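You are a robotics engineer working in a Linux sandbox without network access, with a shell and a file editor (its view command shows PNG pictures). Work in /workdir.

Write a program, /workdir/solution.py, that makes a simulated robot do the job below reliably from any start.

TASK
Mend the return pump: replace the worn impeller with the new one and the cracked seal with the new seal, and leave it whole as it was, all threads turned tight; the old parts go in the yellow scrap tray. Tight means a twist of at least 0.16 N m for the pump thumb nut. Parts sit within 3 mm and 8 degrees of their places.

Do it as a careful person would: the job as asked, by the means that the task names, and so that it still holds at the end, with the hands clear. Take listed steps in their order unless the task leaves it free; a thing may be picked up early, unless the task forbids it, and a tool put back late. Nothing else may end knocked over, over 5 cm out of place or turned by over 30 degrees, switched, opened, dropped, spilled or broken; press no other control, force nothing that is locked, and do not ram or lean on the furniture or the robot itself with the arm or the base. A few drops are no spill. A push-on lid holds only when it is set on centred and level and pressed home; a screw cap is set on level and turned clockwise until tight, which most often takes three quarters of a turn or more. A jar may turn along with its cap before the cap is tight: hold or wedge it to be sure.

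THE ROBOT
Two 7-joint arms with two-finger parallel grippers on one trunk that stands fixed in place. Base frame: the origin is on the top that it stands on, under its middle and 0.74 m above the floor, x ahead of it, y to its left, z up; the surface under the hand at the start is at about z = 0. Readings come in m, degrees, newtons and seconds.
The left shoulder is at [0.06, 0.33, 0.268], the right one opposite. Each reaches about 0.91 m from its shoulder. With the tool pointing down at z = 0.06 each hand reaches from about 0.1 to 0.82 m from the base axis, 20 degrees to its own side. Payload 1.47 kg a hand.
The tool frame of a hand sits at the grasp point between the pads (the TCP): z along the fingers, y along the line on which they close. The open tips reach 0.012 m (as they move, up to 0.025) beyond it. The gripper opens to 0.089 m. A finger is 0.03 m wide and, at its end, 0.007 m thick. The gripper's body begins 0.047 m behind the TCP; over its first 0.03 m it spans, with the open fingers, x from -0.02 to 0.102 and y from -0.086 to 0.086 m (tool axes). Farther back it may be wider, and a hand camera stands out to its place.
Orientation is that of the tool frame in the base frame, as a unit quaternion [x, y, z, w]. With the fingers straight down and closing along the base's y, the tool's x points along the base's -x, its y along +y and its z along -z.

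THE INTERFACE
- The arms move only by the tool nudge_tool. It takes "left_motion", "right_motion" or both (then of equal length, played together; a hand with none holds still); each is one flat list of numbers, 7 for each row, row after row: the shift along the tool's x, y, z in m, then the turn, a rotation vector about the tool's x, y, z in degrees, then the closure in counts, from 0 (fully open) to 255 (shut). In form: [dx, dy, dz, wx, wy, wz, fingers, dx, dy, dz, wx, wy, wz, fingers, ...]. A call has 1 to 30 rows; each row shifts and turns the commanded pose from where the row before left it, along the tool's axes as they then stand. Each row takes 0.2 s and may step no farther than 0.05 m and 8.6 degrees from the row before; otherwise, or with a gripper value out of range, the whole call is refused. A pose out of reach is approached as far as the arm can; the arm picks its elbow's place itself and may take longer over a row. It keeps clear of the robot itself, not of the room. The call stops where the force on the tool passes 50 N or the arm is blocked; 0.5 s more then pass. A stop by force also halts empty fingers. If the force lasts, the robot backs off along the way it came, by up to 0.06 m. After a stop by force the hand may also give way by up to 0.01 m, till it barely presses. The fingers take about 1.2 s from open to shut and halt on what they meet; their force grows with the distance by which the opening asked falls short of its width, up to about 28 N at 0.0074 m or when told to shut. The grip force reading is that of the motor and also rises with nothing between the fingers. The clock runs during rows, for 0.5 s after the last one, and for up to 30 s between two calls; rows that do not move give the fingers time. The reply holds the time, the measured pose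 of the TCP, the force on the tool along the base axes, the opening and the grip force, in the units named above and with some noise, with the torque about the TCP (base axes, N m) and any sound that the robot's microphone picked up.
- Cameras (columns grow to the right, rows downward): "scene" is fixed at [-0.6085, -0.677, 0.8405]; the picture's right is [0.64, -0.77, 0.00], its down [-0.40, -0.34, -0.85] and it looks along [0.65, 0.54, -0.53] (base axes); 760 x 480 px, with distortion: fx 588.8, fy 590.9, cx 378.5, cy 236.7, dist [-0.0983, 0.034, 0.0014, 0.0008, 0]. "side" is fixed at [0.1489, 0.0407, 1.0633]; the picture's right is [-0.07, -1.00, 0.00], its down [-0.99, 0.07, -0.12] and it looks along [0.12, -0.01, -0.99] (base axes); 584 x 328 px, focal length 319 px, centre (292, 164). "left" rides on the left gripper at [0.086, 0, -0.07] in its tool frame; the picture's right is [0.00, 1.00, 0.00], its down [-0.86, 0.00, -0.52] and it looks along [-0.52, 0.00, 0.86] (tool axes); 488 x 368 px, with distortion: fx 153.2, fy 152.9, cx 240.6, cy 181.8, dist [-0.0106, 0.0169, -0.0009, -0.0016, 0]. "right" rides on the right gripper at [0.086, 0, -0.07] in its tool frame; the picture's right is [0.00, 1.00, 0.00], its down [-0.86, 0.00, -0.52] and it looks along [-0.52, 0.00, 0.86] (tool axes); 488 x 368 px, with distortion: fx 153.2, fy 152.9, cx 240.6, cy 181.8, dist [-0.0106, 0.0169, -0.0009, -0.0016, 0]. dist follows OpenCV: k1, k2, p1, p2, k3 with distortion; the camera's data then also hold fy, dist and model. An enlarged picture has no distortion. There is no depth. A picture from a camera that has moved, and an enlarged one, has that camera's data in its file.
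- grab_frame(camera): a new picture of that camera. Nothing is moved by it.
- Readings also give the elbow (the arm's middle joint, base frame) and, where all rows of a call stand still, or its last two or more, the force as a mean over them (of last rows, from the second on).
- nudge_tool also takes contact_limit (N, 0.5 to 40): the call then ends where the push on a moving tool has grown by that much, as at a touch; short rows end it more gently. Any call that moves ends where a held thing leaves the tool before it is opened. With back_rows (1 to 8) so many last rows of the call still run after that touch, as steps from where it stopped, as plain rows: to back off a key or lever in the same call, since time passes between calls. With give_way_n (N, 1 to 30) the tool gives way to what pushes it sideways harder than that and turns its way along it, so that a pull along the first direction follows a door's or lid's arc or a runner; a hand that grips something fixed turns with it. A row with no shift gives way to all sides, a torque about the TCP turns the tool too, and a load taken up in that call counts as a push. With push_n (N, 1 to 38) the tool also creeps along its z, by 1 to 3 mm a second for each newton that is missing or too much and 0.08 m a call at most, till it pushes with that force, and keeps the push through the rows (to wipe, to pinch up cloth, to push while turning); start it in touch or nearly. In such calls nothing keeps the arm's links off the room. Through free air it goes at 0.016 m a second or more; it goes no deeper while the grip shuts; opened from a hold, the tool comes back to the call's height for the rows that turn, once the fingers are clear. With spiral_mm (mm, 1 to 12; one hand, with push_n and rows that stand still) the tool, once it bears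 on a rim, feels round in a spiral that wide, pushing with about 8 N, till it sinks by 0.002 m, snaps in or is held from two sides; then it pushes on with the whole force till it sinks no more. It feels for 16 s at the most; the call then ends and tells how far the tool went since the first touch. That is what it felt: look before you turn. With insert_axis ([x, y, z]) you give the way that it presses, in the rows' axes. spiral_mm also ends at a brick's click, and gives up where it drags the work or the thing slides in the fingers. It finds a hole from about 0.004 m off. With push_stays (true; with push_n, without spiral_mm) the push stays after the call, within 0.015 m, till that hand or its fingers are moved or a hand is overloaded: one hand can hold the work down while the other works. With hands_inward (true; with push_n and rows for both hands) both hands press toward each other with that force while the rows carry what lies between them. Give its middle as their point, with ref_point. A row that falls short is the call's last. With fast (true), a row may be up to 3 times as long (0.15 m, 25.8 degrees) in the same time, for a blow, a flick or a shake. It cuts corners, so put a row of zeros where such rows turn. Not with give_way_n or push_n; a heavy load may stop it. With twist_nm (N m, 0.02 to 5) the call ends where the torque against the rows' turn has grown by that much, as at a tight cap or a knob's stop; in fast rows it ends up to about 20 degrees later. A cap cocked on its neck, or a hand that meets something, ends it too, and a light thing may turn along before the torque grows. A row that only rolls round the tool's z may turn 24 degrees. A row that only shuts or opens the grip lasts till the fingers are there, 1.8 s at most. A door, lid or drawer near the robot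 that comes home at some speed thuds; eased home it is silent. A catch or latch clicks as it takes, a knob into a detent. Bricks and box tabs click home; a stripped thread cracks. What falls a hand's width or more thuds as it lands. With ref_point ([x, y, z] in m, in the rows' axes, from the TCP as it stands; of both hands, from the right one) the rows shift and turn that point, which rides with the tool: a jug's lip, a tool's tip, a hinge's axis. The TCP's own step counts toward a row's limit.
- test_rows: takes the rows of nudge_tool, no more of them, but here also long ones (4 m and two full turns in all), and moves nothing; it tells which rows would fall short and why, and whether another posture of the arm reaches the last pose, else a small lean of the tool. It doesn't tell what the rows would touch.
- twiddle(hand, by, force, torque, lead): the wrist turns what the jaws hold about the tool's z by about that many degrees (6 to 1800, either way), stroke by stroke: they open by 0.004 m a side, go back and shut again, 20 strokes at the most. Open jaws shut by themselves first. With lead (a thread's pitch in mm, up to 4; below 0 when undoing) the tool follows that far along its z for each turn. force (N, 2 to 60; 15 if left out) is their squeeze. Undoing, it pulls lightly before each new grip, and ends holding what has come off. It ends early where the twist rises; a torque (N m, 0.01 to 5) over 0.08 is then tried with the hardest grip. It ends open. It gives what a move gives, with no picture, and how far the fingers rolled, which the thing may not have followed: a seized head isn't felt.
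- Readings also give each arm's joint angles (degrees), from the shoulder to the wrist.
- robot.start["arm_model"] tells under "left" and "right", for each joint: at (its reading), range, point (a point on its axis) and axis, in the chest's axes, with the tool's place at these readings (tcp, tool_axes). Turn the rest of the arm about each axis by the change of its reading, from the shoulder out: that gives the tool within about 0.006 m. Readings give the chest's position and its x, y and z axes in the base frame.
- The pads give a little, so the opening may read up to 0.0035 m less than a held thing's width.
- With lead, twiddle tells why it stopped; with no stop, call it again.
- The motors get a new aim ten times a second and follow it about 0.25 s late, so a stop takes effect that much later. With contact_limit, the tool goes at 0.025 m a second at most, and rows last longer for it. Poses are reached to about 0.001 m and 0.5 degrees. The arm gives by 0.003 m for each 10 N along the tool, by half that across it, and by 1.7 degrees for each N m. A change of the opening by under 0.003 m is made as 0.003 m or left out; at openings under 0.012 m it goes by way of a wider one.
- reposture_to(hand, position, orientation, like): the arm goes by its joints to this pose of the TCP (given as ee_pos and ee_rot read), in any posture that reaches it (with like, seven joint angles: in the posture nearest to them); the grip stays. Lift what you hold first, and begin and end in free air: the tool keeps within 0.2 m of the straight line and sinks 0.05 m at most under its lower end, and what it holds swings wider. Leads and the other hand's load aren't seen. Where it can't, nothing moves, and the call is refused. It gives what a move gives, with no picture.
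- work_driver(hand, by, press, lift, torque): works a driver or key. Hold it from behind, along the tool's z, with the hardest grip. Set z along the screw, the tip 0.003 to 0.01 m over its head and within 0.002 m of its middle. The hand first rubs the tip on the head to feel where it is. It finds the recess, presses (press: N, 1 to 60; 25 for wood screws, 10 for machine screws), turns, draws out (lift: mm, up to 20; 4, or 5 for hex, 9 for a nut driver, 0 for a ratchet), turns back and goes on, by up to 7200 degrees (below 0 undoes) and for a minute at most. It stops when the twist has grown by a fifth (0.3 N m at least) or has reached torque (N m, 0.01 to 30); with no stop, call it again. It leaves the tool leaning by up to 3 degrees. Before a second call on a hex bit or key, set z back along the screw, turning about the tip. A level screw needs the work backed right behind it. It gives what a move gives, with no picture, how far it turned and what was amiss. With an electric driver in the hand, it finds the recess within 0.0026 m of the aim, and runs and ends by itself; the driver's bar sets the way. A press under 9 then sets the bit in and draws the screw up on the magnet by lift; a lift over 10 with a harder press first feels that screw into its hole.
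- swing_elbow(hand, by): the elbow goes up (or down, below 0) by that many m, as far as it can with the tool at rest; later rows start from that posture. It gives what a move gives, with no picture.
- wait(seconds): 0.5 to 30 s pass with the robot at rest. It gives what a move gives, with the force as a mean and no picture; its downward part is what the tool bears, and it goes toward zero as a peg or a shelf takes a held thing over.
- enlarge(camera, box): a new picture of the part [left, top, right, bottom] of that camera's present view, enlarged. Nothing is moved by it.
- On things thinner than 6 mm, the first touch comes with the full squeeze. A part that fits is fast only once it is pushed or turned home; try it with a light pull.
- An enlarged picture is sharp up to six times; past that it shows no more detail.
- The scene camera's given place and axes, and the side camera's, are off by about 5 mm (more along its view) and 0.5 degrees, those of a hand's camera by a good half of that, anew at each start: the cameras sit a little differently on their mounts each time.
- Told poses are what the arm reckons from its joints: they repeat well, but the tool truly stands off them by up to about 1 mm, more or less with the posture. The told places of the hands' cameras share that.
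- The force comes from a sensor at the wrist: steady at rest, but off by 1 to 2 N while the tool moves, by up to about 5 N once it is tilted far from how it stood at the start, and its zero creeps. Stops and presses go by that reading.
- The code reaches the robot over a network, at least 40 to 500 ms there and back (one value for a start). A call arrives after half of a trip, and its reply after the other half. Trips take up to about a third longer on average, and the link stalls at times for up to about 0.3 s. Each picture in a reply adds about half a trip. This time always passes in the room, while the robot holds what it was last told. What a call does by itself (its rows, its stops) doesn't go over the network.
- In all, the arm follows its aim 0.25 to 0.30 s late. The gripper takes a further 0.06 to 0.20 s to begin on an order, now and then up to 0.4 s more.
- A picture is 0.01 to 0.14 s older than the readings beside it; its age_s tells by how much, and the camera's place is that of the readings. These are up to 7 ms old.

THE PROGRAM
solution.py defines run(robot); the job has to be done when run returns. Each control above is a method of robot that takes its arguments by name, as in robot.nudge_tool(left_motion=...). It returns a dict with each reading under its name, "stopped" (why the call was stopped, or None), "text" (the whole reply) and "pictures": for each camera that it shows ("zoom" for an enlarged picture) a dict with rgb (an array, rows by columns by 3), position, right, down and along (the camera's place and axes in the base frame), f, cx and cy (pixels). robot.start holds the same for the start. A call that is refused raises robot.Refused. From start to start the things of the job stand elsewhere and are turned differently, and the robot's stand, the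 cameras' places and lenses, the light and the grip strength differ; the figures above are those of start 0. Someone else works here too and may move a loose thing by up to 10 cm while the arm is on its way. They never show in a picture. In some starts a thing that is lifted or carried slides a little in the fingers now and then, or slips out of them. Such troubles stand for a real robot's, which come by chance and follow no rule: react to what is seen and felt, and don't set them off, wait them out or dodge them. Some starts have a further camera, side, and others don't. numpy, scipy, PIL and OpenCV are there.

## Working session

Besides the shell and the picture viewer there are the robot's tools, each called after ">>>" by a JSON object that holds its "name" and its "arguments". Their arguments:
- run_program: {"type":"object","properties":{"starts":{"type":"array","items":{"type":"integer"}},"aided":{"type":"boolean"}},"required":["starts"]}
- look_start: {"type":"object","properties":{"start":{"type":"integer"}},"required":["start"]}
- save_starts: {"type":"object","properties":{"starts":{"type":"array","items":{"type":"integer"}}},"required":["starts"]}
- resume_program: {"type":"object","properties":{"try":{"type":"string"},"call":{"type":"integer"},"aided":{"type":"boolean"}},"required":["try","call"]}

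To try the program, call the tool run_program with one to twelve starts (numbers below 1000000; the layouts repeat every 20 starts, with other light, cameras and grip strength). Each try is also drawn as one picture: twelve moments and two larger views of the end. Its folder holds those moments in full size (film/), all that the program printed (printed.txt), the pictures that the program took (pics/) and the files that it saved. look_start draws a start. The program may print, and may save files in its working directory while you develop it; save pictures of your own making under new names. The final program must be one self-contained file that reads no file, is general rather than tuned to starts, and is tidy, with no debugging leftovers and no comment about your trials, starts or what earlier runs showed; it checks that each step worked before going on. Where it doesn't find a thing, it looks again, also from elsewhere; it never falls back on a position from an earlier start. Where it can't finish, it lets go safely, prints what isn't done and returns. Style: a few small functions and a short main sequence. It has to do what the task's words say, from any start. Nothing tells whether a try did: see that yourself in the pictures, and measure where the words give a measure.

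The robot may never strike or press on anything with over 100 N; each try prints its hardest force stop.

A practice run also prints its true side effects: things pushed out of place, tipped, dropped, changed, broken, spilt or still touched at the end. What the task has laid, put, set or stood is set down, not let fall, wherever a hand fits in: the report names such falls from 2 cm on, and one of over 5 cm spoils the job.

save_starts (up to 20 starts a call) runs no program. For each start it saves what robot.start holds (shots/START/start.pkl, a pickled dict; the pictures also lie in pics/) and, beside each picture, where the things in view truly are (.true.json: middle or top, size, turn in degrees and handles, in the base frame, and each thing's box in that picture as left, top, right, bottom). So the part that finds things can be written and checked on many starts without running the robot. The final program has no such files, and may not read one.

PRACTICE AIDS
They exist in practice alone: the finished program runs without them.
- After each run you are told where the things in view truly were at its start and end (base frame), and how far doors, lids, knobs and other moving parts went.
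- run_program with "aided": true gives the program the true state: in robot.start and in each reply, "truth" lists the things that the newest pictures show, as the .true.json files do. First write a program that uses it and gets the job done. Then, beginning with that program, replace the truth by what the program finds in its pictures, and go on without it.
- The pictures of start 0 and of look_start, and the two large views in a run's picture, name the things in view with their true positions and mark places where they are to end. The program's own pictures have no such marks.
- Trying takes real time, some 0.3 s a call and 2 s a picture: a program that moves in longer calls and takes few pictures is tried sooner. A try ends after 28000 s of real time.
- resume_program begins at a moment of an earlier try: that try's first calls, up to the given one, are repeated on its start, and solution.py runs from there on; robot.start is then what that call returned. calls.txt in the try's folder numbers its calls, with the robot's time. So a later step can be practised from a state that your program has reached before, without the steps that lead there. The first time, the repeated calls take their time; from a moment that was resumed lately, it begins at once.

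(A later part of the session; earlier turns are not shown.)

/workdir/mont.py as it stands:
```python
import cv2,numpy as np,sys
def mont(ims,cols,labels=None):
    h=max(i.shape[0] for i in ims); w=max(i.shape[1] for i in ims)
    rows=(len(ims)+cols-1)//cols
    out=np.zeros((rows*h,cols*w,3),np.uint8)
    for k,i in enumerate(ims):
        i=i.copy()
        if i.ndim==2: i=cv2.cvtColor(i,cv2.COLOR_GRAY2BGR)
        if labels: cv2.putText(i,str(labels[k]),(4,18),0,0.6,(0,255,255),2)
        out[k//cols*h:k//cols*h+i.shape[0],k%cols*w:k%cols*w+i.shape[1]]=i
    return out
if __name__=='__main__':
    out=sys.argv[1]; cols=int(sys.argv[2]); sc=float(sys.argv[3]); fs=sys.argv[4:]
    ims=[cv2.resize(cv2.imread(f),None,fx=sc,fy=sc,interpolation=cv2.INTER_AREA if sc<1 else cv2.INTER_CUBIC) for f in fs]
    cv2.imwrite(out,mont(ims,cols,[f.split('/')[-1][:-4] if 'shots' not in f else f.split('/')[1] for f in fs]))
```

```bash
cd /workdir; python3 mont.py /tmp/tr.png 3 1 runs/044_start202/pics/378_zoom.png runs/044_start210/pics/343_zoom.png runs/044_start211/pics/333_zoom.png runs/044_start212/pics/342_zoom.png runs/044_start202/pics/621_zoom.png runs/044_start211/pics/401_zoom.png; cat src/f_steps.py
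```

```text
# ---------------------------------------------------------------- handling

def holds(arm, hold):
    return arm.gap() > 0.002 and abs(arm.gap() - hold.width) < 0.0065


def check_hold(arm, part, hold):
    if not holds(arm, hold):
        part.lost = True
        raise Trouble(f"the {part.name} is not in the fingers")


def reach_down(arm, part, pose):
    """Bring the open fingers down round a part; at a flat ring, down to what it lies on."""
    arm.settle(drawn_back(pose, 0.018))
    extra = 0.003 * (part.shape is SEAL)
    if arm.touch(raised(pose, -extra), 4) > 0.003 + extra:
        part.lost = not part.seated
        raise Trouble(f"something is in the way of the fingers at the {part.name}")


def reach_for(arm, part, hold, pose):
    arm.fingers(hold.opening)
    arm.travel(arm.over(drawn_back(pose)))
    if arm.touch(drawn_back(pose), 6, 0.01) > 0.003 or arm.touch(drawn_back(pose, 0.02), 4, 0.005) > 0.003:
        part.lost = not part.seated
        raise Trouble(f"something is in the way over the {part.name}")
    reach_down(arm, part, pose)


def grip(arm, part, hold, gap=0):
    arm.fingers(gap)
    check_hold(arm, part, hold)


def lift(arm, part, hold):
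    part.lost = True
    arm.go(raised(arm.aim, 0.012), 0.004)
    check_hold(arm, part, hold)
    arm.load, part.pose, part.seated, part.tried = (part, hold), None, False, []
    arm.go(raised(arm.aim, 0.035), 0.012)
    arm.rise()
    check_hold(arm, part, hold)


def pick_up(arm, part, hold, pose):
    reach_for(arm, part, hold, pose)
    grip(arm, part, hold)
    lift(arm, part, hold)


def carry(arm, pose, height):
    """Bring the hand with its load to this height over a pose."""
    arm.travel(arm.over(pose), 0.025)
    arm.go(raised(pose, height), 0.02)
    check_hold(arm, *arm.load)


def release(arm, target):
    """Open the fingers on a part that should now have this pose."""
    (part, hold), arm.load = arm.load, None
    part.pose, part.lost = target, True
    arm.fingers(hold.opening)


def withdraw(arm):
    arm.go(drawn_back(arm.aim, 0.02), 0.01)
    arm.rise()


def set_down(arm, target):
    """Lower the load until it rests in this pose, and let go."""
    pose = placed(target, arm.load[1])
    carry(arm, pose, 0.025)
    left = arm.touch(raised(pose, -0.016)) - 0.016
    note("set down", round(left, 4))  #D
    if not -0.014 < left < 0.015:
        raise Trouble(f"there is no bare place for the {arm.load[0].name}")
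    release(arm, target)
    withdraw(arm)


def seat_poses(bench, part):
    """The poses that a part may have in the pump; for a seal, those that leave the fingers clear of the studs."""
    origin, axes = bench.seat(part)
    if part.shape is SEAL:
        return [(origin, axes @ turn("z", side + spin)) for side in (90, -90) for spin in (0, 15, -15, 30, -30)]
    return part.alike((origin, axes))


def pull_seal(arm, seal, hold, seat):
    """The spigot leaves the fingers little of the ring's wall: press down for it, lay it aside and take it deeper."""
    seated, aside = (placed((seat[0] + out * seat[1][:, 0], seat[1]), hold) for out in (-0.001, 0.012))
    reach_for(arm, seal, hold, seated)
    arm.go(raised(arm.aim, -0.003))
    grip(arm, seal, hold, 0.007)
    seal.lost = True
    arm.go(raised(seated, 0.008), 0.004)
    arm.go(raised(aside, 0.008), 0.006)
    arm.touch(aside)
    arm.fingers(hold.opening)
    arm.touch(raised(aside, -0.005))
    grip(arm, seal, hold)
    lift(arm, seal, hold)


def move(bench, part, targets):
    """Take a part from its seat or from wherever it lies, and set it down; targets gives the poses for a hold."""
    ways, sources = (part.holds, seat_poses(bench, part)) if part.seated else (list(part.any_holds()), [part.pose])
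    arm, hold, source, target = bench.plan(part, ways, sources, targets)
    if not part.seated:
        pick_up(arm, part, hold, placed(source, hold))
    elif part.shape is SEAL:
        pull_seal(arm, part, hold, (bench.seat(part)[0], source[1]))
    else:
        pick_up(arm, part, hold, placed((bench.seat(part)[0] + 0.0015 * UP, source[1]), hold))
    set_down(arm, target)
    return arm


def stand_up(bench, part):
    """See to it that a loose part stands upright at a known place where it is easy to take."""
    for _ in range(6):
        if part.lost:
            locate(bench, part)
        if part.stands() and part.bottom() < 0.03 and not bench.in_tray(part) and len(part.tried) < 2:
            return
        spots = bench.free_spots(part)
        move(bench, part, lambda hold: bench.parking(part, part.rightings(hold), spots))
    raise Trouble(f"the {part.name} does not stand up")


def take_loose(bench, part, targets):
    """Pick a part up from the table so that it can go on to one of the targets; returns arm, hold and target."""
    for _ in range(4):
        stand_up(bench, part)
        arm, hold, source, target = bench.plan(part, part.holds, part.alike(part.pose), lambda _: targets)
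        spin = part.pose[1].T @ source[1]
        arm.fingers(hold.opening)
        arm.travel(arm.over(placed(source, hold)))
        if sight(bench, arm, part) < 0.015:
            arm.go(raised(placed((part.pose[0], part.pose[1] @ spin), hold), 0.05))
            if sight(bench, arm, part) < 0.01:
                reach_down(arm, part, placed((part.pose[0], part.pose[1] @ spin), hold))
                grip(arm, part, hold)
                lift(arm, part, hold)
                return arm, hold, target
    raise Trouble(f"the {part.name} does not stay in one place")


def feel_home(arm, pose, force, slack):
    """Lower the load into its seat, feeling round for that if it bears on the rim."""
    left = arm.touch(raised(pose, -0.004)) - 0.004
    note("home", arm.load[0].name, round(left, 4))  #D
    if left > slack:
        arm.follow([arm.aim] * 3, push_n=force, spiral_mm=5, insert_axis=(arm.aim[1].T @ -UP).tolist())
        left = arm.touch(raised((at(arm.aim[0], pose[0][2]), pose[1]), -0.004)) - 0.004
        note("home after spiral", round(left, 4))  #D
    check_hold(arm, *arm.load)
    if left > slack:
        raise Trouble(f"the {arm.load[0].name} does not go home")


def get_rid_of_load(bench, arm):
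    """Put a held part by on the table, or failing that on whatever is under it."""
    part, hold = arm.load
    try:
        check_hold(arm, part, hold)
        arm.rise()
        spots = bench.parking(part, [np.eye(3), arm.aim[1] @ hold.axes.T], bench.free_spots(part))
        for _, spot in bench.ranked(arm, part, hold, spots, True):
            if arm.can_come_to(placed(spot, hold)):
                return set_down(arm, spot)
    except Trouble as trouble:
        print("Trouble:", trouble)
    if holds(arm, hold):
        arm.touch((at(arm.aim[0], TIP_REACH), arm.aim[1]), 4, 0.005)
    return release(arm, part.shape.lying(at(arm.aim[0], 0), np.eye(3)))


def back_off(bench):
    """After a mishap: set down what is still held, open the fingers and come up clear of the work."""
    for arm in bench.arms:
        if arm.load:
            get_rid_of_load(bench, arm)
        if not arm.resting:
            arm.fingers(arm.gap() + 0.007 * (arm.gap_asked < 0.008))
            arm.rise()


# ---------------------------------------------------------------- threads

def roll(arm, degrees, **limits):
    """Turn the hand about its fingers; returns why it stopped, or None."""
    p, axes = arm.aim
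    return arm.follow([(p, axes @ turn("z", a)) for a in np.linspace(0, degrees, 11)[1:]], **limits)


def next_stroke(arm, hold, pose, turned):
    """Let go of a nut and turn back to the pose, following the nut along its thread."""
    arm.fingers(hold.opening)
    back = np.sign(turned) * ((np.sign(turned) * (yaw_of(arm.aim[1]) - yaw_of(pose[1])) - 45) % 360 - 315)
    roll(arm, back)
    arm.settle(raised(pose, -THREAD * np.clip(turned / THREAD_TURN, -1, 1)))


def run_nut_up(arm, nut, hold, pose):
    """Undo a nut stroke by stroke, until it follows a light pull."""
    for turned in -STROKE * np.arange(1, 16):
        grip(arm, nut, hold)
        roll(arm, -STROKE)
        if turned < -THREAD_TURN and arm.touch(raised(arm.aim, 0.008), 6) > -0.002:
            return
        next_stroke(arm, hold, pose, turned)
    raise Trouble("a thumb nut does not come off")


def run_nut_down(arm, nut, hold, pose):
    """Run a nut most of the way down in quick strokes, then on to its seat with a feel for the twist."""
    quick = True
    for turned in STROKE * np.arange(1, 18):
        grip(arm, nut, hold)
        if quick:
            quick = not roll(arm, STROKE, twist_nm=TIGHT / 2) and turned + 2 * STROKE < THREAD_TURN
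        elif "torque asked" in arm.twiddle(STROKE, torque=TIGHT) and turned > THREAD_TURN:
            return arm.fingers(hold.opening)
        next_stroke(arm, hold, pose, turned)
    raise Trouble("a thumb nut does not come tight")


# ---------------------------------------------------------------- taking apart

def remove_nut(bench, nut):
    if nut.lost:
        locate(bench, nut)
    if nut.seated:
        arm, hold, _, spot = bench.plan(nut, nut.holds, nut.alike(bench.seat(nut)), lambda _: bench.parking(nut))
        pose = arm.upright(bench.seat(nut)[0] + hold.tcp, STROKE / 2)
        reach_for(arm, nut, hold, pose)
        run_nut_up(arm, nut, hold, pose)
        lift(arm, nut, hold)
        set_down(arm, spot)
        sight(bench, arm, nut)
    stand_up(bench, nut)


def remove_cover(bench, cover):
    if cover.lost:
        locate(bench, cover)
    if cover.seated:
        sight(bench, move(bench, cover, lambda _: bench.parking(cover)), cover)
    stand_up(bench, cover)


def tray_poses(bench, part):
    """Poses for an old part at its end of the tray."""
    spot = at(bench.tray, TRAY_FLOOR) + bench.tray_along * (-0.038 if part.shape is SEAL else 0.035)
    leans = [np.eye(3)] + [rotmat(np.radians(lean) * toward(way)) for lean in (12, 24) for way in range(0, 360, 90)]
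    return part.shape.laid([spot], [lean @ part.pose[1] for lean in leans])


def scrap(bench, part):
    for _ in range(4):
        if seen_in_tray(bench, part):
            part.lost = False
        if part.lost:
            locate(bench, part)
        if bench.in_tray(part):
            return
        move(bench, part, lambda _: tray_poses(bench, part))
    raise Trouble(f"the {part.name} does not stay in the tray")


# ---------------------------------------------------------------- putting together

def check_seated(bench, arm, part, slack):
    part.pose = bench.seat(part)
    if sight(bench, arm, part, [0.008]) > slack:
        part.lost = True
        raise Trouble(f"the {part.name} is not down in its place")
    part.seated = True


def fit_seal(bench, seal):
    arm, hold, target = take_loose(bench, seal, seat_poses(bench, seal))
    seat = bench.seat(seal)[0]
    pose = placed((seat, target[1] @ turn("y", -3)), hold)
    carry(arm, pose, 0.02)
    arm.settle(raised(pose, 0.009))
    arm.touch(raised(pose, -0.004))
    note("seal touch", round(arm.pose()[0][2] - pose[0][2], 4))  #D
    release(arm, bench.seat(seal))
    arm.go(raised(arm.aim, 0.025), 0.01)
    arm.fingers(2 * SEAL_RADIUS - 0.007)
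    press = seat + (0.0025 + TIP_REACH) * UP, pointing_down(yaw_of(pose[1]))
    arm.settle(raised(press, 0.012))
    left = arm.touch(raised(press, -0.008), 10, 0.002) - 0.008
    note("seal press", round(left, 4))  #D
    arm.go(raised(press, 0.06))
    if left > 0.0007:
        raise Trouble("the new seal does not go home")
    check_seated(bench, arm, seal, 0.004)


def fit_impeller(bench, impeller):
    arm, hold, target = take_loose(bench, impeller, seat_poses(bench, impeller))
    pose = placed((bench.seat(impeller)[0], target[1]), hold)
    carry(arm, pose, 0.055)
    arm.settle(raised(pose, 0.045))
    feel_home(arm, pose, 10, 0.008)
    release(arm, bench.seat(impeller))
    withdraw(arm)
    check_seated(bench, arm, impeller, 0.0025)


def fit_cover(bench, cover):
    arm, hold, _ = take_loose(bench, cover, [bench.seat(cover)])
    pose = placed(bench.seat(cover), hold)
    carry(arm, pose, 0.05)
    axes = arm.pose()[1] @ hold.axes.T
    expected = arm.pose()[0] - axes @ hold.tcp
    ears = see_ears(arm.look(expected, 0.07), expected, 0.012)
    if ears is not None:
        twist = twist_of(ears, axes)
        pose = pose[0] - at(ears.mean(axis=0) - expected, 0), turn("z", -twist) @ pose[1]
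        note("held cover", ((ears.mean(axis=0) - expected) * 1000).round(1), "twist", round(twist, 1))  #D
    arm.settle(raised(pose, 0.042))
    feel_home(arm, pose, 10, 0.008)
    release(arm, bench.seat(cover))
    cover.seated, cover.lost = True, False
    withdraw(arm)


def fit_nut(bench, nut):
    remove_nut(bench, nut)
    arm, hold, _ = take_loose(bench, nut, seat_poses(bench, nut))
    pose = arm.upright(bench.seat(nut)[0] + hold.tcp + THREAD * UP, -STROKE / 2)
    carry(arm, pose, 0.02)
    arm.settle(raised(pose, 0.01))
    feel_home(arm, pose, 8, 0.0025)
    arm.load, nut.pose, nut.seated, nut.lost = None, bench.seat(nut), True, False
    run_nut_down(arm, nut, hold, pose)
    withdraw(arm)
    check_seated(bench, arm, nut, 0.0013)


def nip_up(bench, nut):
    """Give a seated nut its full twist. That eases the other nut, so they take turns."""
    arm, hold, _, _ = bench.plan(nut, nut.holds, seat_poses(bench, nut), lambda _: seat_poses(bench, nut))
    pose = arm.upright(bench.seat(nut)[0] + hold.tcp)
    reach_for(arm, nut, hold, pose)
    grip(arm, nut, hold)
    tight = any("torque asked" in arm.twiddle(30, torque=torque) for torque in (FIRM, FIRM, FIRM, TIGHT))
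    arm.fingers(hold.opening)
    withdraw(arm)
    if not tight:
        raise Trouble("a thumb nut does not come tight")


# ---------------------------------------------------------------- the job

def steps(bench):
    first, second = bench.nuts
    return [("find the pump and the spares", lambda bench, _: get_ready(bench), None),
            ("undo the first nut", remove_nut, first),
            ("undo the second nut", remove_nut, second),
            ("take the cover off", remove_cover, bench.cover),
            ("scrap the worn impeller", scrap, bench.old_impeller),
            ("scrap the cracked seal", scrap, bench.old_seal),
            ("fit the new seal", fit_seal, bench.new_seal),
            ("fit the new impeller", fit_impeller, bench.new_impeller),
            ("fit the cover", fit_cover, bench.cover),
            ("screw the first nut on", fit_nut, first),
            ("screw the second nut on", fit_nut, second),
            *[("tighten the first nut", nip_up, first), ("tighten the second nut", nip_up, second)] * 2]


def attempt(robot, action, *args):
    """Whether the action went through."""
    try:
        action(*args)
    except (Trouble, robot.Refused) as trouble:
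        print("Trouble:", trouble)
        note("TROUBLE", trouble)  #D
        return False
    return True


def run(robot):
    bench = Bench(robot)
    todo, tries = steps(bench), 0
    todo = checkpoint(robot, bench, todo)  #D
    while todo and tries < MOST_TRIES:
        if attempt(robot, todo[0][1], bench, todo[0][2]):
            todo, tries = todo[1:], 0
        else:
            tries += 1
            attempt(robot, back_off, bench)
        checkpoint(robot, bench, todo)  #D
    attempt(robot, bench.rest)
    print("Not done: " + ", ".join(step[0] for step in todo) if todo else "The pump is mended.")
```

View /tmp/tr.png

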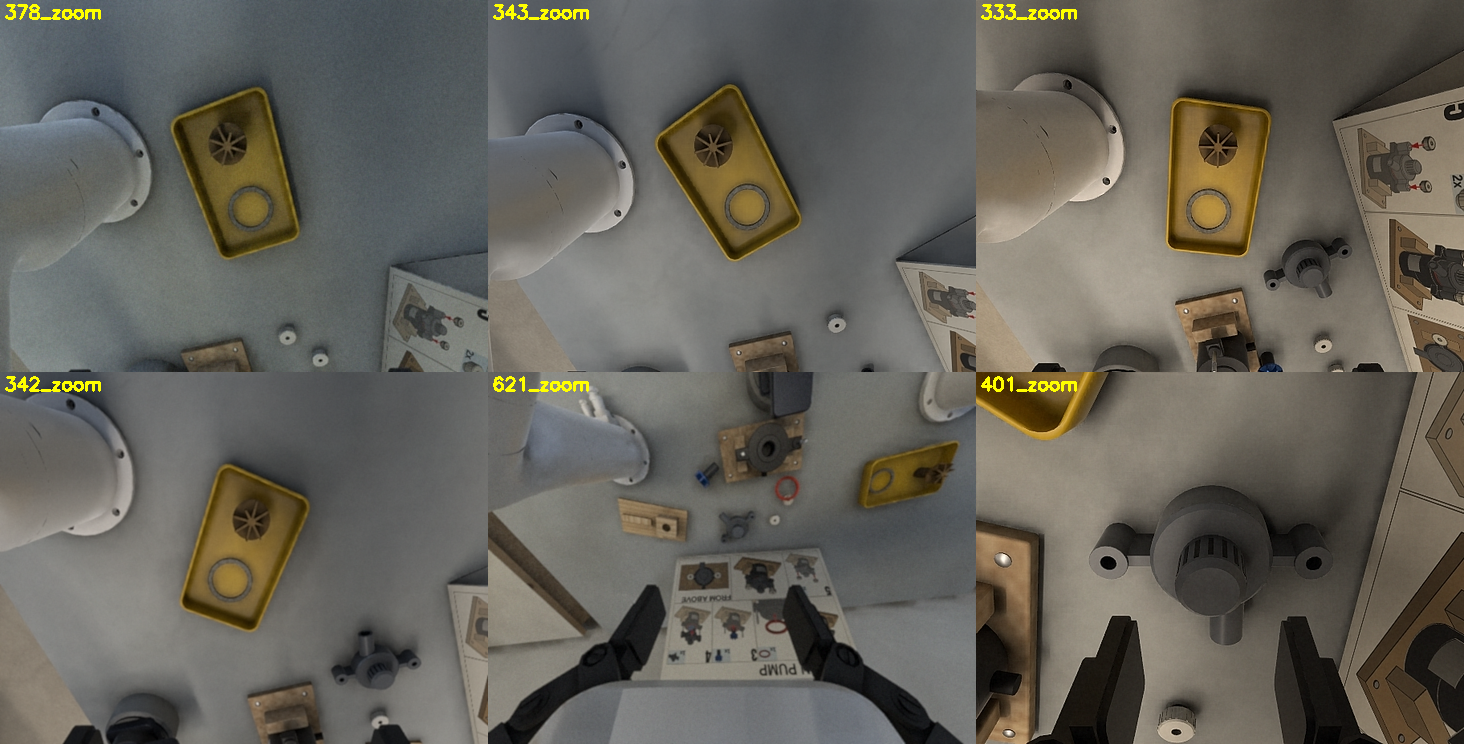

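```bash
cd /workdir; cat src/a_base.py src/b_arm.py
```

```text
"""Mend the return pump: new impeller and seal in, old ones to the scrap tray, nuts tight."""
from collections import namedtuple
from functools import cache
from itertools import islice, product
from operator import itemgetter

import cv2
import numpy as np
from scipy.ndimage import map_coordinates
from scipy.optimize import least_squares
from scipy.spatial.transform import Rotation

UP = np.array([0.0, 0.0, 1.0])
HEADINGS = range(0, 360, 15)
RANDOM = np.random.default_rng(0)

# The robot (m).
SHOULDERS = {"left": np.array([0.06, 0.33, 0.268]), "right": np.array([0.06, -0.33, 0.268])}
WRIST_LENGTH, NEAREST, FARTHEST = 0.268, 0.24, 0.715
FULL_GAP, TIP_REACH, FINGER_HALF = 0.0888, 0.025, 0.015
CAMERA_IN_TOOL = np.array([0.086, 0.0, -0.07])
CAMERA_AXES = np.array([[0.0, -0.857, -0.515], [1.0, 0.0, 0.0], [0.0, -0.515, 0.857]])
ROBOT_POSTS = [((0.06, 0.33), 0.065, 0.4), ((0.06, -0.33), 0.065, 0.4), ((0.0, 0.0), 0.055, 0.13)]
TRAVEL_Z, SURVEY_Z = 0.20, 0.34

# The parts (m).
STUD_SPAN, STUD_TOP = 0.096, 0.119
NUT_TOP, NUT_HOLE = 0.126, 0.0033
THREAD, THREAD_TURN, STROKE, TIGHT, FIRM = 0.006, 2160, 220, 0.2, 0.3
EAR_TOP, EAR_HOLE = 0.109, 0.0035
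IMPELLER_TOP, IMPELLER_HEIGHT = 0.096, 0.052
SEAL_SEAT, SEAL_RADIUS = 0.0805, 0.024
TRAY_HALF, TRAY_FLOOR, TRAY_RIM, TRAY_WALL = np.array([0.08, 0.05]), 0.004, 0.03, 0.007

# The search: stations of the right hand (x, y, yaw), and patches (colour, z, inner, outer, least share).
SURVEYS = [[(0.42, 0.0, -90), (0.2, 0.12, 10)], [(0.35, 0.12, -150), (0.5, -0.1, -30), (0.3, 0.05, 20)]]
SEAL_PATCH = "red", 0.02, 0.02, 0.028, 0.08
IMPELLER_PATCH = "blue", 0.04, 0, 0.018, 0.1
TRAY_PATCH = "yellow", 0.015, 0, 0.08, 0.2
MAP_STEP, TALLEST = 0.004, 0.27
CLEAR_FIT, FAIR_FIT, WEAK_FIT, MOST_TRIES = 0.3, 0.27, 0.15, 12


class Trouble(Exception):
    """A step did not work."""


# ---------------------------------------------------------------- geometry

def turn(axis, degrees):
    return Rotation.from_euler(axis, degrees, degrees=True).as_matrix()


def pointing_down(yaw):
    """Axes of a tool that points down; its camera looks toward the heading yaw."""
    return turn("z", yaw) @ np.diag([-1.0, 1.0, -1.0])


def leaning(yaw, sideways, lean):
    return pointing_down(yaw) @ turn("x", sideways) @ turn("y", lean)


def unit(v):
    return v / np.linalg.norm(v, axis=-1, keepdims=True)


def heading(v):
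    return float(np.degrees(np.arctan2(v[1], v[0])))


def toward(degrees):
    return turn("z", degrees)[:, 0]


def yaw_of(axes):
    return heading(axes[:, 1]) - 90


def wrap(degrees, period=360):
    return (degrees + period / 2) % period - period / 2


def tilt_of(axes):
    return float(np.degrees(np.arccos(np.clip(axes[2, 2], -1, 1))))


def at(p, z):
    return np.array([p[0], p[1], z])


def raised(pose, by):
    return pose[0] + by * UP, pose[1]


def drawn_back(pose, by=None):
    """The pose drawn back along the fingers; unless told how far, until they are clear of a part."""
    return pose[0] - pose[1][:, 2] * (by or 0.045 + 0.04 * np.hypot(*pose[1][:2, 2])), pose[1]


def placed(pose, hold):
    """The tool's pose for a part in this pose that is held that way."""
    return pose[0] + pose[1] @ hold[0], pose[1] @ hold[1]


def apart(p, q):
    return float(np.hypot(p[0] - q[0], p[1] - q[1]))


def rotvec(matrix):
    return Rotation.from_matrix(matrix).as_rotvec()


def rotmat(vector):
    return Rotation.from_rotvec(vector).as_matrix()


def grid(middle, half, step):
    """Points on a level square; the first index runs along x, the second along y."""
    ticks = np.arange(-round(half / step), round(half / step) + 1) * step
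    x, y = np.meshgrid(ticks, ticks, indexing="ij")
    return middle + np.stack([x, y, 0 * x], axis=-1)


MAP = grid(np.array([0.45, 0.0, 0.0]), 0.56, MAP_STEP)


def on_map(image, points):
    """What a map of the table holds under these points."""
    cells = np.clip(np.round((points - MAP[0, 0]) / MAP_STEP).astype(int), 0, len(image) - 1)
    return image[cells[..., 0], cells[..., 1]]


# ---------------------------------------------------------------- the arms

FINGER_POINTS = 42


@cache
def outline(gap):
    """Points on the outside of the fingers, then of the gripper's body and the wrist, in the tool's axes."""
    profile = (0, 0.025), (0.007, 0.025), (0, 0.012), (0.013, 0.012), (0, -0.005), (0.016, -0.005), (0.035, -0.03)
    fingers = [(x, side * (gap / 2 + thick), z) for x in (-FINGER_HALF, 0, FINGER_HALF)
               for side in (-1, 1) for thick, z in profile]
    body = [(x, y, -0.047) for x in np.linspace(-0.03, 0.11, 8) for y in np.linspace(-0.07, 0.07, 7)]
    wrist = [radius * toward(angle) - z * UP for angle in range(0, 360, 30)
             for z, radius in ((0.1, 0.05), (0.14, 0.05), (0.18, 0.06), (0.22, 0.07), (WRIST_LENGTH, 0.085))]
    return np.array(fingers + body + wrist)


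class Room:
    """Where the hands are free to move: round the zone of the job, over the tall things on the table."""

    def __init__(self):
        self.zone, self.heights = np.array([[-1, -0.2], [0.45, 0.2]]), np.zeros(MAP.shape[:2])

    def take_in(self, p, radius):
        self.zone = np.array([np.minimum(self.zone[0], p[:2] - radius), np.maximum(self.zone[1], p[:2] + radius)])

    def nearest(self, p):
        return np.r_[np.clip(p[:2], *self.zone), p[2]]

    def clearance(self, pose, gap=FULL_GAP):
        """How far the hand stays from the tall things and from where a wall may be."""
        points = pose[0] + outline(gap) @ pose[1].T
        beyond = abs(points[:, :2] - np.clip(points[:, :2], *self.zone)).max()
        return min((points[:, 2] - on_map(self.heights, points)).min(), 0.2 - beyond)


class Arm:
    """One arm with its gripper and camera. A pose is a pair: the TCP and the tool's axes."""

    def __init__(self, robot, side, room):
        self.robot, self.side, self.shoulder, self.room = robot, side, SHOULDERS[side], room
        self.sign = 1 if side == "right" else -1
        self.reply = robot.start
        self.aim, self.gap_asked = self.pose(), FULL_GAP
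        self.mount, self.studs, self.resting, self.load = np.zeros(6), None, False, None

    def read(self, name):
        return np.array(self.reply[f"{self.side}_{name}"], float)

    def pose(self):
        return self.read("ee_pos"), Rotation.from_quat(self.read("ee_rot")).as_matrix()

    def gap(self):
        return float(self.read("finger_gap"))

    def bearing(self, p):
        return heading(p - self.shoulder)

    def wrist_of(self, pose):
        """Where the wrist stands from the shoulder, and its roll: 0 with the camera outward."""
        wrist = pose[0] - WRIST_LENGTH * pose[1][:, 2] - self.shoulder
        return wrist, wrap(heading(wrist) + 180 - yaw_of(pose[1]))

    def upright(self, p, roll=0):
        return np.array(p, float), pointing_down(self.bearing(p) + 180 - roll)

    def over(self, pose, z=TRAVEL_Z, nearest=NEAREST):
        """The pose taken to height z, and shifted into reach if it has to be."""
        p, axes = at(pose[0], z), pose[1]
        wrist = self.wrist_of((p, axes))[0]
        radius = np.hypot(*wrist[:2])
        wanted = np.clip(radius, nearest, np.sqrt((FARTHEST - 0.01) ** 2 - wrist[2] ** 2))
        return p + toward(heading(wrist)) * (wanted - radius), axes

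    def strain(self, pose):
        """0 for a pose that is easy on the arm, rising to infinity at its limits."""
        wrist, roll = self.wrist_of(pose)
        excess = np.array([(0.36 - np.hypot(*wrist[:2])) / (0.36 - NEAREST),
                           (np.linalg.norm(wrist) - 0.6) / (FARTHEST - 0.6), (abs(roll) - 30) / 115])
        return np.inf if excess.max() > 1 else float(np.sum(np.maximum(excess, 0) ** 2))

    def path(self, goals, step):
        """Poses through the goals, round the arm's own base and within the wrist's range."""
        poses, roll = [], self.sign * self.read("joint angles")[6]
        for (p0, r0), (p1, r1) in zip([self.aim] + goals, goals):
            spin = wrap(yaw_of(r1) - yaw_of(r0))
            roll += wrap(self.bearing(p1) - self.bearing(p0)) - spin
            if abs(roll) > 195:
                spin, roll = spin + 360 * np.sign(roll), roll - 360 * np.sign(roll)
            tilt = rotvec(r0.T @ turn("z", -spin) @ r1)
            least = min(0.28, apart(p0, self.shoulder), apart(p1, self.shoulder))
            line = [p + toward(self.bearing(p)) * max(0, least - apart(p, self.shoulder))
                    for p in np.linspace(p0, p1, 41)]
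            length = np.r_[0, np.cumsum(np.linalg.norm(np.diff(line, axis=0), axis=1) + 1e-9)]
            count = max(length[-1] / step, (abs(spin) + np.degrees(np.linalg.norm(tilt))) / 8.3, 1)
            poses.append([(np.array([np.interp(t * length[-1], length, c) for c in np.transpose(line)]),
                           turn("z", t * spin) @ r0 @ rotmat(t * tilt))
                          for t in np.linspace(0, 1, int(np.ceil(count)) + 1)[1:]])
        return poses

    def rows(self, poses, gap=None):
        counts = np.clip(255 * (1 - (self.gap_asked if gap is None else gap) / FULL_GAP), 0, 255)
        flat = []
        for (p0, r0), (p1, r1) in zip([self.aim] + poses, poses):
            flat += [*(r0.T @ (p1 - p0)), *np.degrees(rotvec(r0.T @ r1)), counts]
        return {f"{self.side}_motion": [float(v) for v in flat]}

    def can_reach(self, goals, gap=None):
        poses = [pose for leg in self.path(goals, 0.04) for pose in leg[::-max(3, len(leg) // 4)][::-1]]
        try:
            return "fall short" not in self.robot.test_rows(**self.rows(poses, gap))["text"]
        except self.robot.Refused:
            return False

    def can_come_to(self, pose, gap=None):
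        return self.can_reach([self.over(drawn_back(pose)), drawn_back(pose), pose], gap)

    def follow(self, poses, **limits):
        """Go through the poses; returns why the arm stopped, or None."""
        for i in range(0, len(poses), 30):
            part = poses[i:i + 30]
            self.reply = self.robot.nudge_tool(**self.rows(part), **limits)
            if self.reply["stopped"] or "push_n" in limits:
                self.aim = self.pose()
                return self.reply["stopped"]
            self.aim = part[-1]
        if np.linalg.norm(self.read("force")) < 2.5:
            (p, r), (p_true, r_true) = self.aim, self.pose()
            share = 0.4 if np.linalg.norm(p_true - p) < 0.0015 else 1
            self.aim = p + share * (p_true - p), r @ rotmat(share * rotvec(r.T @ r_true))
        return None

    def go(self, pose, step=0.04, slack=0.012):
        """Move through free air, to within slack of the pose; slowly and by feel where the way is in doubt."""
        poses = self.path([pose], step)[0]
        stopped = self.follow(poses, **{"contact_limit": 12} if min(map(self.room.clearance, poses)) < 0 else {})
        if stopped or np.linalg.norm(self.pose()[0] - pose[0]) > slack:
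            raise Trouble(f"the {self.side} arm did not get through: {stopped or 'it fell short'}")

    def travel(self, pose, step=0.04):
        """Move across the table; where the straight way is tight, high up and within the zone of the job."""
        clear = [self.room.clearance(on_way) for on_way in [self.aim] + self.path([pose], 0.02)[0]]
        if min(clear) < min(clear[0], clear[-1], 0.025) - 0.005:
            for p, axes in (self.aim, pose):
                self.go(self.over((self.room.nearest(p), axes), SURVEY_Z), step)
        self.go(pose, step)

    def settle(self, pose):
        """Move through free air, to a fraction of a millimetre."""
        for _ in range(3):
            self.go(pose)
            if apart(self.pose()[0], pose[0]) < 0.0005:
                break

    def touch(self, pose, force=3, step=0.003):
        """Move toward the pose until something is felt; returns the height then left over it."""
        self.follow(self.path([pose], step)[0], contact_limit=force)
        return self.pose()[0][2] - pose[0][2]

    def rise(self, z=TRAVEL_Z, slack=0.012):
        """Back out of the work along the fingers, then up to the height z."""
        if self.aim[0][2] < 0.12:
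            self.go(drawn_back(self.aim), 0.012, np.inf)
        if self.aim[0][2] < z - 0.005:
            self.go(self.over(self.aim, z, 0), 0.02, slack)

    def jump(self, pose):
        """Go by the joints to a pose high in free air, with the elbow up; returns whether it could."""
        self.rise(SURVEY_Z - 0.04, np.inf)
        if self.room.clearance(self.aim) < 0.02 and not self.resting:
            self.go(self.over((self.room.nearest(self.aim[0]), self.aim[1]), SURVEY_Z), slack=np.inf)
        wrist, roll = self.wrist_of(pose)
        try:
            self.reply = self.robot.reposture_to(
                hand=self.side, position=pose[0].tolist(), orientation=Rotation.from_matrix(pose[1]).as_quat().tolist(),
                like=[self.sign * heading(wrist), 0, 0, 100, 0, 80, self.sign * roll])
        except self.robot.Refused:
            return False
        self.aim, self.resting = self.pose(), False
        return not self.reply["stopped"]

    def rest(self):
        """Stand the arm up, out of the other one's way."""
        if not self.resting:
            p, axes = self.upright(at(self.shoulder + 0.48 * toward(25 * self.sign), 0.85))
            self.resting = self.jump((p, axes @ turn("y", 70)))

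    def fingers(self, gap):
        self.gap_asked = gap
        self.follow([self.aim])
        return self.gap()

    def twiddle(self, degrees, **limits):
        """Turn a nut along its thread with the hardest grip; returns what the robot tells of it."""
        self.reply = self.robot.twiddle(hand=self.side, by=degrees, force=60, lead=float(np.sign(degrees)), **limits)
        self.aim, self.gap_asked = self.pose(), 0 if self.read("grasp_force") > 5 else self.gap()
        return self.reply["text"]

    def look(self, p=None, radius=None):
        """A picture of the surroundings of p, or of all that the camera sees."""
        box = np.array([0, 0, 488, 368])
        if p is not None:
            tcp, axes = self.pose()
            x, y, z = CAMERA_AXES.T @ (axes.T @ (p - tcp) - CAMERA_IN_TOOL)
            half = np.minimum(153 * radius / max(z, 0.01) * np.array([4 / 3, 1]), [244, 184])
            middle = np.clip(np.array([241, 182]) + 153 * np.array([x, y]) / z, half, box[2:] - half)
            box = np.r_[middle - half, middle + half]
        reply = self.robot.enlarge(camera=self.side, box=[int(v) for v in box])
        return View(reply["pictures"]["zoom"], self.mount)
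```

```bash
cd /workdir; cat runs/044_start203/printed.txt | head -30; grep -n "left the tool" runs/044_start*/calls.txt | cut -c1-260 | head -40; head -c 1500 runs/044_start203/calls.txt
```

```text
Trouble: the right arm did not get through: stopped in row 14 (right hand): the held thing left the tool; the commanded pose is now the measured one
Trouble: the thumb nut is not in the fingers
Trouble: the thumb nut is nowhere to be seen
Trouble: the thumb nut is nowhere to be seen
Trouble: the thumb nut is nowhere to be seen
Trouble: the thumb nut is nowhere to be seen
Trouble: the thumb nut is nowhere to be seen
Trouble: the thumb nut is nowhere to be seen
Trouble: the thumb nut is nowhere to be seen
Trouble: the thumb nut is nowhere to be seen
Trouble: the thumb nut is nowhere to be seen
Trouble: the thumb nut is nowhere to be seen
Trouble: the thumb nut is nowhere to be seen
Not done: undo the first nut, undo the second nut, take the cover off, scrap the worn impeller, scrap the cracked seal, fit the new seal, fit the new impeller, fit the cover, screw the first nut on, screw the second nut on, tighten the first nut, tighten the second nut, tighten the first nut, tighten the second nut
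1 3.6 s reposture_to
2 6.5 s reposture_to
3 7.5 s nudge_tool
4 7.8 s enlarge
5 10.4 s reposture_to
6 11.5 s nudge_tool
7 11.8 s enlarge
8 15.5 s reposture_to
9 17.5 s reposture_to
10 18.6 s nudge_tool
11 18.9 s enlarge
12 21.5 s reposture_to
13 22.6 s nudge_tool
14 22.9 s enlarge
15 27.0 s reposture_to
16 29.4 s reposture_to
17 29.7 s enlarge
18 32.4 s reposture_to
19 35.0 s reposture_to
20 35.3 s test_rows
21 36.6 s nudge_tool
22 36.9 s enlarge
23 37.5 s test_rows
24 41.1 s nudge_tool
25 41.5 s enlarge
26 42.0 s test_rows
27 44.7 s nudge_tool
28 45.0 s enlarge
29 45.6 s test_rows
30 48.4 s nudge_tool
31 48.7 s enlarge
32 49.3 s test_rows
33 51.9 s nudge_tool
34 52.4 s enlarge
35 54.5 s nudge_tool
36 57.5 s reposture_to
37 60.7 s reposture_to
38 61.0 s test_rows
39 62.9 s nudge_tool
40 63.2 s enlarge
41 63.8 s test_rows
42 67.5 s nudge_tool
43 67.8 s enlarge
44 68.4 s test_rows
45 71.1 s nudge_tool
46 71.4 s enlarge
47 72.0 s test_rows
48 74.8 s nudge_tool
49 75.1 s enlarge
50 75.7 s test_rows
51 78.3 s nudge_tool
52 78.6 s enlarge
53 81.3 s nudge_tool
54 84.5 s reposture_to
55 84.9 s test_rows
56 85.2 s test_rows
57 87.1 s nudge_tool
58 90.8 s nudge_tool
59 92.3 s nudge_tool
60 94.2 s nudge_tool
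61 95.2 s nudge_tool
62 97.3 s nudge_tool
63 98.8 s nudge_tool
64 101.7 s nudge_tool
65 103.6 s nudge_tool
66 106.4 s nudge_tool
67 107.5 s nudge_tool
68 108.6 s nudge_tool
69 109.7 s nudge_tool
70 111.4 s nudge_tool
71 114.3 s nudge_tool
72 116.2 s nudge_tool
73 119.0 s nudge_tool
7
```

```bash
cd /workdir; cat src/d_bench.py
```

```text
# ---------------------------------------------------------------- the parts

# The tool's pose in a part's own axes, the width that it grips, the opening that it comes with, and how shallow it is.
Hold = namedtuple("Hold", "tcp axes width opening risk", defaults=[0])


def hold_at(tips, lean, yaw, width, opening):
    axes = turn("y", lean) @ pointing_down(yaw)
    return Hold(np.array(tips) - TIP_REACH * axes[:, 2], axes, width, opening)


NUT_HOLDS = [hold_at([0, 0, -0.0115], 0, 0, 0.024, 0.031)]
COVER_HOLDS = [hold_at([0, 0, 0.008], 0, yaw, 0.03, 0.044) for yaw in (90, -90)]
IMPELLER_HOLDS = [hold_at([0, 0, -0.0125 + abs(lean) * 0.0002], lean, 0, 0.037, 0.05) for lean in (0, 15, -15, 28, -28)]
SEAL_HOLDS = [hold_at([0.021, 0, -0.0013], 7, yaw, 0.009, 0.018) for yaw in (90, -90)]

# Where a fallen part can be taken: round pieces of it (middle, axis, width), in its own axes.
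NUT_HANDLES = [((0, 0, -0.0055), UP, 0.024)]
IMPELLER_HANDLES = [((0, 0, -0.007), UP, 0.037)]
COVER_HANDLES = [((0, 0, 0.015), UP, 0.03), ((0, 0, -0.013), UP, 0.057), ((0.0055, -0.047, -0.014), toward(90), 0.017),
                 ((0.048, 0, -0.013), UP, 0.018), ((-0.048, 0, -0.013), UP, 0.018)]
SEAL_HANDLES = [(0.022 * toward(angle), toward(angle + 90), 0.008) for angle in range(0, 360, 30)]
ASIDES = 0, -0.006, 0.006, -0.011, 0.011

# The tilt from which a part that is let go still comes to stand.
STEADY = {NUT: 25, IMPELLER: 3, SEAL: 80, COVER: 45}


class Part:
    """A part of the pump. It has no pose while it is carried; while it is lost, its pose is a guess."""

    def __init__(self, name, colour, shape, holds, handles, see=None):
        self.name, self.colour, self.shape = name, colour, shape
        self.holds, self.handles, self.see = holds, handles, see
        self.pose, self.seated, self.lost, self.tried = None, False, False, []

    def middle(self):
        return self.shape.middle_of(self.pose)

    def bottom(self):
        return self.middle()[2] - self.shape.depth(self.pose[1])

    def bounds(self):
        """An upright cylinder round the part: middle, radius and top."""
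        points = (self.shape.rim - self.shape.middle) @ self.pose[1].T
        return self.middle(), np.hypot(points[:, 0], points[:, 1]).max(), self.middle()[2] + points[:, 2].max()

    def stands(self):
        return tilt_of(self.pose[1]) < 1

    def place(self, pose):
        """Note a measured pose; a part that is all but upright is taken to be so."""
        origin, axes = pose
        if self.shape is SEAL and axes[2, 2] < 0:
            axes = axes @ turn("x", 180)
        self.pose, self.lost = (origin, turn("z", heading(axes[:, 0])) if tilt_of(axes) < 7 else axes), False
        self.pose = raised(self.pose, max(0, -self.bottom()))

    def alike(self, pose):
        """The poses that are the same as this one for the part."""
        return [(pose[0], pose[1] @ turn("z", spin)) for spin in ([0] if self.shape is COVER else HEADINGS)]

    def any_holds(self):
        """Holds for the part as it lies: the jaws close across a handle, the tool leaning either way."""
        axes = self.pose[1]
        for (middle, axis, width), spin, lean in product(self.handles, HEADINGS, range(-30, 61, 15)):
            jaws = rotmat(np.radians(spin) * axes @ axis) @ toward(heading(axes @ axis) + 90)
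            if abs(jaws[2]) < (0.2 if self.shape is SEAL else 0.52):
                tool = leaning(heading(jaws) - 90, np.degrees(np.arcsin(-jaws[2])), lean)
                holds = sorted((self.hold_on(middle, width, tool, aside) for aside in ASIDES), key=lambda h: h.risk)
                yield from islice((hold for hold in holds if hold.risk < 0.72 and self.admits(hold, middle, axis)), 1)

    def hold_on(self, middle, width, tool, aside):
        """The hold with the tips well past a handle's middle, or as far as the surface under the part lets them go."""
        origin, axes = self.pose
        start, wanted = axes @ middle + aside * tool[:, 0], 0.0015 if self.shape is SEAL else 0.007
        lowest = self.bottom() + 0.001 + FINGER_HALF * abs(tool[2, 0]) + (width / 2 + 0.013) * abs(tool[2, 1])
        depth = min(wanted, (lowest - origin[2] - start[2]) / tool[2, 2])
        risk = 1 - min(depth, FINGER_HALF - abs(aside)) / wanted
        return Hold(axes.T @ (start + (depth - TIP_REACH) * tool[:, 2]), axes.T @ tool, width, width + 0.012, risk)

    def admits(self, hold, middle, axis):
        """Whether the open fingers clear the part; those at a ring must run along its wall, and not under its arch."""
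        if self.shape is SEAL:
            return abs(hold.axes[:, 0] @ axis) > 0.95 and self.pose[1][2] @ middle > -0.012
        return self.shape.distance(hold.tcp + outline(hold.opening) @ hold.axes.T).min() > 0.002

    def rightings(self, hold):
        """Axes that the part may be set down with in this hold: upright, or as near to that as the hand can lean."""
        def fits(axes):
            tcp, tool = placed(self.shape.lying(np.zeros(3), axes), hold)
            return tool[2, 2] < -0.45 and (tcp + outline(hold.opening) @ tool.T)[:, 2].min() > -0.003

        leaned = [leaning(0, tip, lean) @ hold.axes.T for tip in (0, -25, 25) for lean in range(-60, 61, 15)]
        return list(filter(fits, sorted([np.eye(3)] + leaned, key=tilt_of)))[:3]


# ---------------------------------------------------------------- the workplace

class Bench:
    """Both arms and what is known of the table. One arm works while the other one rests."""

    def __init__(self, robot):
        self.room = Room()
        self.arms = [Arm(robot, side, self.room) for side in SHOULDERS]
        self.nuts = [Part("thumb nut", "white", NUT, NUT_HOLDS, NUT_HANDLES, see_nut) for _ in range(2)]
        self.cover = Part("cover", "black", COVER, COVER_HOLDS, COVER_HANDLES, see_ears)
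        self.new_impeller = Part("new impeller", "blue", IMPELLER, IMPELLER_HOLDS, IMPELLER_HANDLES, see_impeller)
        self.old_impeller = Part("worn impeller", "brown", IMPELLER, IMPELLER_HOLDS, IMPELLER_HANDLES)
        self.new_seal = Part("new seal", "red", SEAL, SEAL_HOLDS, SEAL_HANDLES, see_seal)
        self.old_seal = Part("cracked seal", "grey", SEAL, SEAL_HOLDS, SEAL_HANDLES)
        self.parts = [*self.nuts, self.cover, self.old_impeller, self.old_seal, self.new_impeller, self.new_seal]
        self.survey = self.studs = self.tray = self.tray_along = None
        self.cover_turn = 0

    def pump(self, z):
        return at(self.studs.mean(axis=0), z)

    def seat(self, part):
        """The part's pose in the pump, as the arm at work has measured it."""
        axes = turn("z", heading(self.studs[1] - self.studs[0]) + self.cover_turn)
        if part in self.nuts:
            return self.studs[self.nuts.index(part)], axes
        return self.pump({COVER: EAR_TOP, IMPELLER: IMPELLER_TOP, SEAL: SEAL_SEAT}[part.shape]), axes

    def off_tray(self, p):
        """How far these points are outside the tray's rim, seen from above."""
        return (abs((p - self.tray) @ turn("z", heading(self.tray_along)))[..., :2] - TRAY_HALF).max(axis=-1)

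    def over_tray(self, p):
        return self.off_tray(p) < -TRAY_WALL

    def in_pump_body(self, p, well=0.014):
        """Which points lie in the pump's body, outside a well of this radius."""
        radius = np.linalg.norm((p - self.pump(0))[..., :2], axis=-1)
        return (radius >= well) & (radius < 0.032) & (p[..., 2] < SEAL_SEAT - 0.007)

    def in_tray(self, part):
        return self.over_tray(part.middle()) and part.bottom() < 0.016

    def able(self):
        return [arm for arm in self.arms if arm.studs is not None] or self.arms

    def handiest(self, p):
        """The arms, first the one that is better placed for p."""
        return sorted(self.able(), key=lambda arm: abs(apart(p, arm.shoulder) - 0.45))

    def rest(self, but=None):
        for arm in self.arms * 2:
            if arm is not but:
                arm.rest()

    def bring(self, arm, p):
        """Bring this arm in high over p, in an easy posture; returns whether it could."""
        self.rest(but=arm)
        if arm.studs is not None:
            self.studs = arm.studs
        places = [self.room.nearest(p) - back * toward(arm.bearing(p)) for back in (0, 0.1, 0.2)]
        return any(arm.jump(arm.over(arm.upright(place), SURVEY_Z, 0.36)) for place in places)

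    def use(self, arm, p=None):
        if not self.bring(arm, self.pump(0) if p is None else p):
            raise Trouble(f"the {arm.side} arm cannot come to the work")
        return arm

    def views(self, p, radius, stations):
        """Pictures of p, one by one, with either arm from these stations (roll, z) over it."""
        near = self.room.nearest(p)
        for arm in (arm for arm in self.handiest(p) if self.bring(arm, p)):
            arm.fingers(FULL_GAP)
            sweep = [arm.over(arm.upright(near, roll), TRAVEL_Z, 0.3) for roll in range(-120, 121, 30)]
            lowest = 0.31 if min(map(self.room.clearance, sweep)) < 0.02 else 0
            for roll, z in stations:
                pose = arm.over(arm.upright(near, roll), max(z, lowest), 0.3)
                if arm.can_reach([pose]):
                    arm.go(pose)
                    view = arm.look(p, radius)
                    if view.shows(p):
                        yield view

    def look_round(self, stations):
        """Survey the table with each hand camera; stations are (x, y, yaw) for the right arm."""
        views = []
        for arm in self.arms[::-1]:
            self.rest(but=arm)
            for x, y, yaw in stations:
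                if arm.jump((np.array([x, y * arm.sign, SURVEY_Z]), pointing_down(yaw * arm.sign))):
                    arm.fingers(FULL_GAP)
                    views.append(arm.look())
        return Survey(views, stations)

    def loose(self, but):
        """The bounds of the other parts that lie about at known places."""
        return [part.bounds() for part in self.parts
                if not (part is but or part.pose is None or part.seated or part.lost)]

    def obstacles(self, but):
        """Upright cylinders (middle, radius, top) that the gripper should keep clear of."""
        closed = self.cover.seated
        found = ROBOT_POSTS + [(self.pump(0), 0.036, 0.133 if closed else 0.083), (self.pump(0), 0.08, 0.03)]
        found += [(stud, 0.013 if closed else 0.005, NUT_TOP if closed else STUD_TOP) for stud in self.studs]
        return found + self.loose(but)

    def crowding(self, pose, hold, obstacles):
        """0 for a pose with room round the gripper, more the closer it comes to things."""
        points = pose[0] + outline(hold.opening) @ pose[1].T
        fingers, off = points[:FINGER_POINTS], self.off_tray(points)
        things = np.array([np.maximum(np.hypot(*(points[:, :2] - middle[:2]).T) - radius, points[:, 2] - top)
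                           for middle, radius, top in obstacles])
        wall = np.maximum(-off - TRAY_WALL if off[:FINGER_POINTS].mean() < 0 else off, points[:, 2] - TRAY_RIM).min()
        if things[:, FINGER_POINTS:].min() < -0.008:
            return np.inf
        room, table = self.room.clearance(pose, hold.opening), points[FINGER_POINTS:, 2].min()
        gaps = np.r_[things.min(axis=1), wall + 0.01, room + 0.01, table]
        cluttered = np.mean((on_map(self.survey.space, fingers) == 0) & (fingers[:, 2] < TRAY_RIM))
        return float(np.sum(np.maximum(1 - gaps / 0.02, 0) ** 2) + 10 * (wall < 0.002) + 3 * cluttered)

    def free_spots(self, part, most=4):
        """Places for putting a part by on the bare table, handy to the pump; the cover has the first choice."""
        pump, points, space = self.pump(0), MAP[::2, ::2], self.survey.space[::2, ::2]
        taken = [(self.tray, 0.085, 0)]
        if self.cover.seated and part is not self.cover:
            taken += [(spot, COVER.radius + 0.015, 0) for spot in self.free_spots(self.cover, 1)]
        for middle, radius, top in self.obstacles(part) + taken:
            space = np.minimum(space, np.linalg.norm(points - at(middle, 0), axis=-1) - radius - min(0.4 * top, 0.045))
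        space = space - max(part.shape.radius - 0.004, 0.024)
        way = np.array([on_map(self.room.heights, pump + t * (points - pump)) for t in np.linspace(0, 1, 40)])
        reach = np.linalg.norm(points - at(self.handiest(pump)[0].shoulder, 0), axis=-1)
        stretch = np.maximum(abs(reach - 0.48) - 0.12, 0)
        score = 4 * np.minimum(space, 0.025) - np.linalg.norm(points - pump, axis=-1) - 2 * stretch
        fit = (space > 0) & (way.max(axis=0) == 0) & (points[..., 0] > 0.14)
        return peaks(np.where(fit, score, -9), points, -8, 0.04 + part.shape.radius, most)

    def parking(self, part, stances=(np.eye(3),), spots=None):
        """Poses for a part on the bare table, turned so that it keeps clear of what stands there."""
        poses = part.shape.laid(spots or self.free_spots(part), stances)
        gaps = [min(on_map(self.survey.space, p + part.shape.rim @ axes.T).min(), 0.008) for p, axes in poses]
        return [pose for pose, gap in zip(poses, gaps) if gap == max(gaps)]

    def ranked(self, arm, part, hold, poses, upright=False):
        """The best of a part's poses for this arm and hold, with their costs."""
        def cost(pose):
            tcp, tool = placed(pose, hold)
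            if arm.strain((tcp, tool)) == np.inf:
                return np.inf
            again = sum(np.linalg.norm(tcp - p) + 0.02 * np.linalg.norm(rotvec(tool.T @ axes)) < 0.01
                        for p, axes in part.tried)
            tilt = tilt_of(pose[1]) * upright
            return (arm.strain((tcp, tool)) + 5 * (1 + tool[2, 2]) + self.crowding((tcp, tool), hold, obstacles)
                    + hold.risk + 5 * again + tilt / 5 + RANDOM.uniform(6, 8) * (tilt > STEADY[part.shape]))

        obstacles = self.obstacles(part)
        options = sorted(((cost(pose), pose) for pose in poses), key=itemgetter(0))
        return [option for option in options[:8] if option[0] < np.inf]

    def options(self, part, holds, sources, targets):
        """Arm, hold, source and target for a move, the easiest first; targets gives the poses for a hold."""
        ways = [(self.ranked(arm, part, hold, sources), arm, hold) for arm, hold in product(self.able(), holds)]
        found = []
        for picks, arm, hold in sorted((way for way in ways if way[0]), key=lambda way: way[0][0][0])[:400]:
            puts = self.ranked(arm, part, hold, targets(hold), upright=part.see is not None)
            found += [(cost + more + 5 * apart(source[0], target[0]), arm, hold, source, target)
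                      for (cost, source), (more, target) in product(picks, puts)]
        return [option[1:] for option in sorted(found, key=itemgetter(0))]

    def plan(self, part, holds, sources, targets):
        """The easiest of the options that its arm can carry out. That arm is brought in."""
        present, reached = None, {}
        for arm, hold, *ends in self.options(part, holds, sources, targets):
            keys = [(id(arm), id(hold), id(end)) for end in ends]
            for key, end in zip(keys, ends):
                if all(reached.get(k, True) for k in keys):
                    present = arm if arm is present else self.use(arm)
                    reached[key] = reached.get(key) or arm.can_come_to(placed(end, hold), hold.opening)
            if all(reached.get(key) for key in keys):
                note("plan", part.name, arm.side, round(hold.risk, 2), "tests", len(reached), [(placed(e, hold)[0].round(3).tolist(), round(arm.wrist_of(placed(e, hold))[1]), round(tilt_of(-placed(e, hold)[1])), round(tilt_of(e[1])), round(self.crowding(placed(e, hold), hold, self.obstacles(part)), 2)) for e in ends])  #D
                part.tried.append(placed(ends[0], hold))
                return arm, hold, *ends
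        part.lost = not part.seated
        raise Trouble(f"neither arm has a way to move the {part.name}")
```

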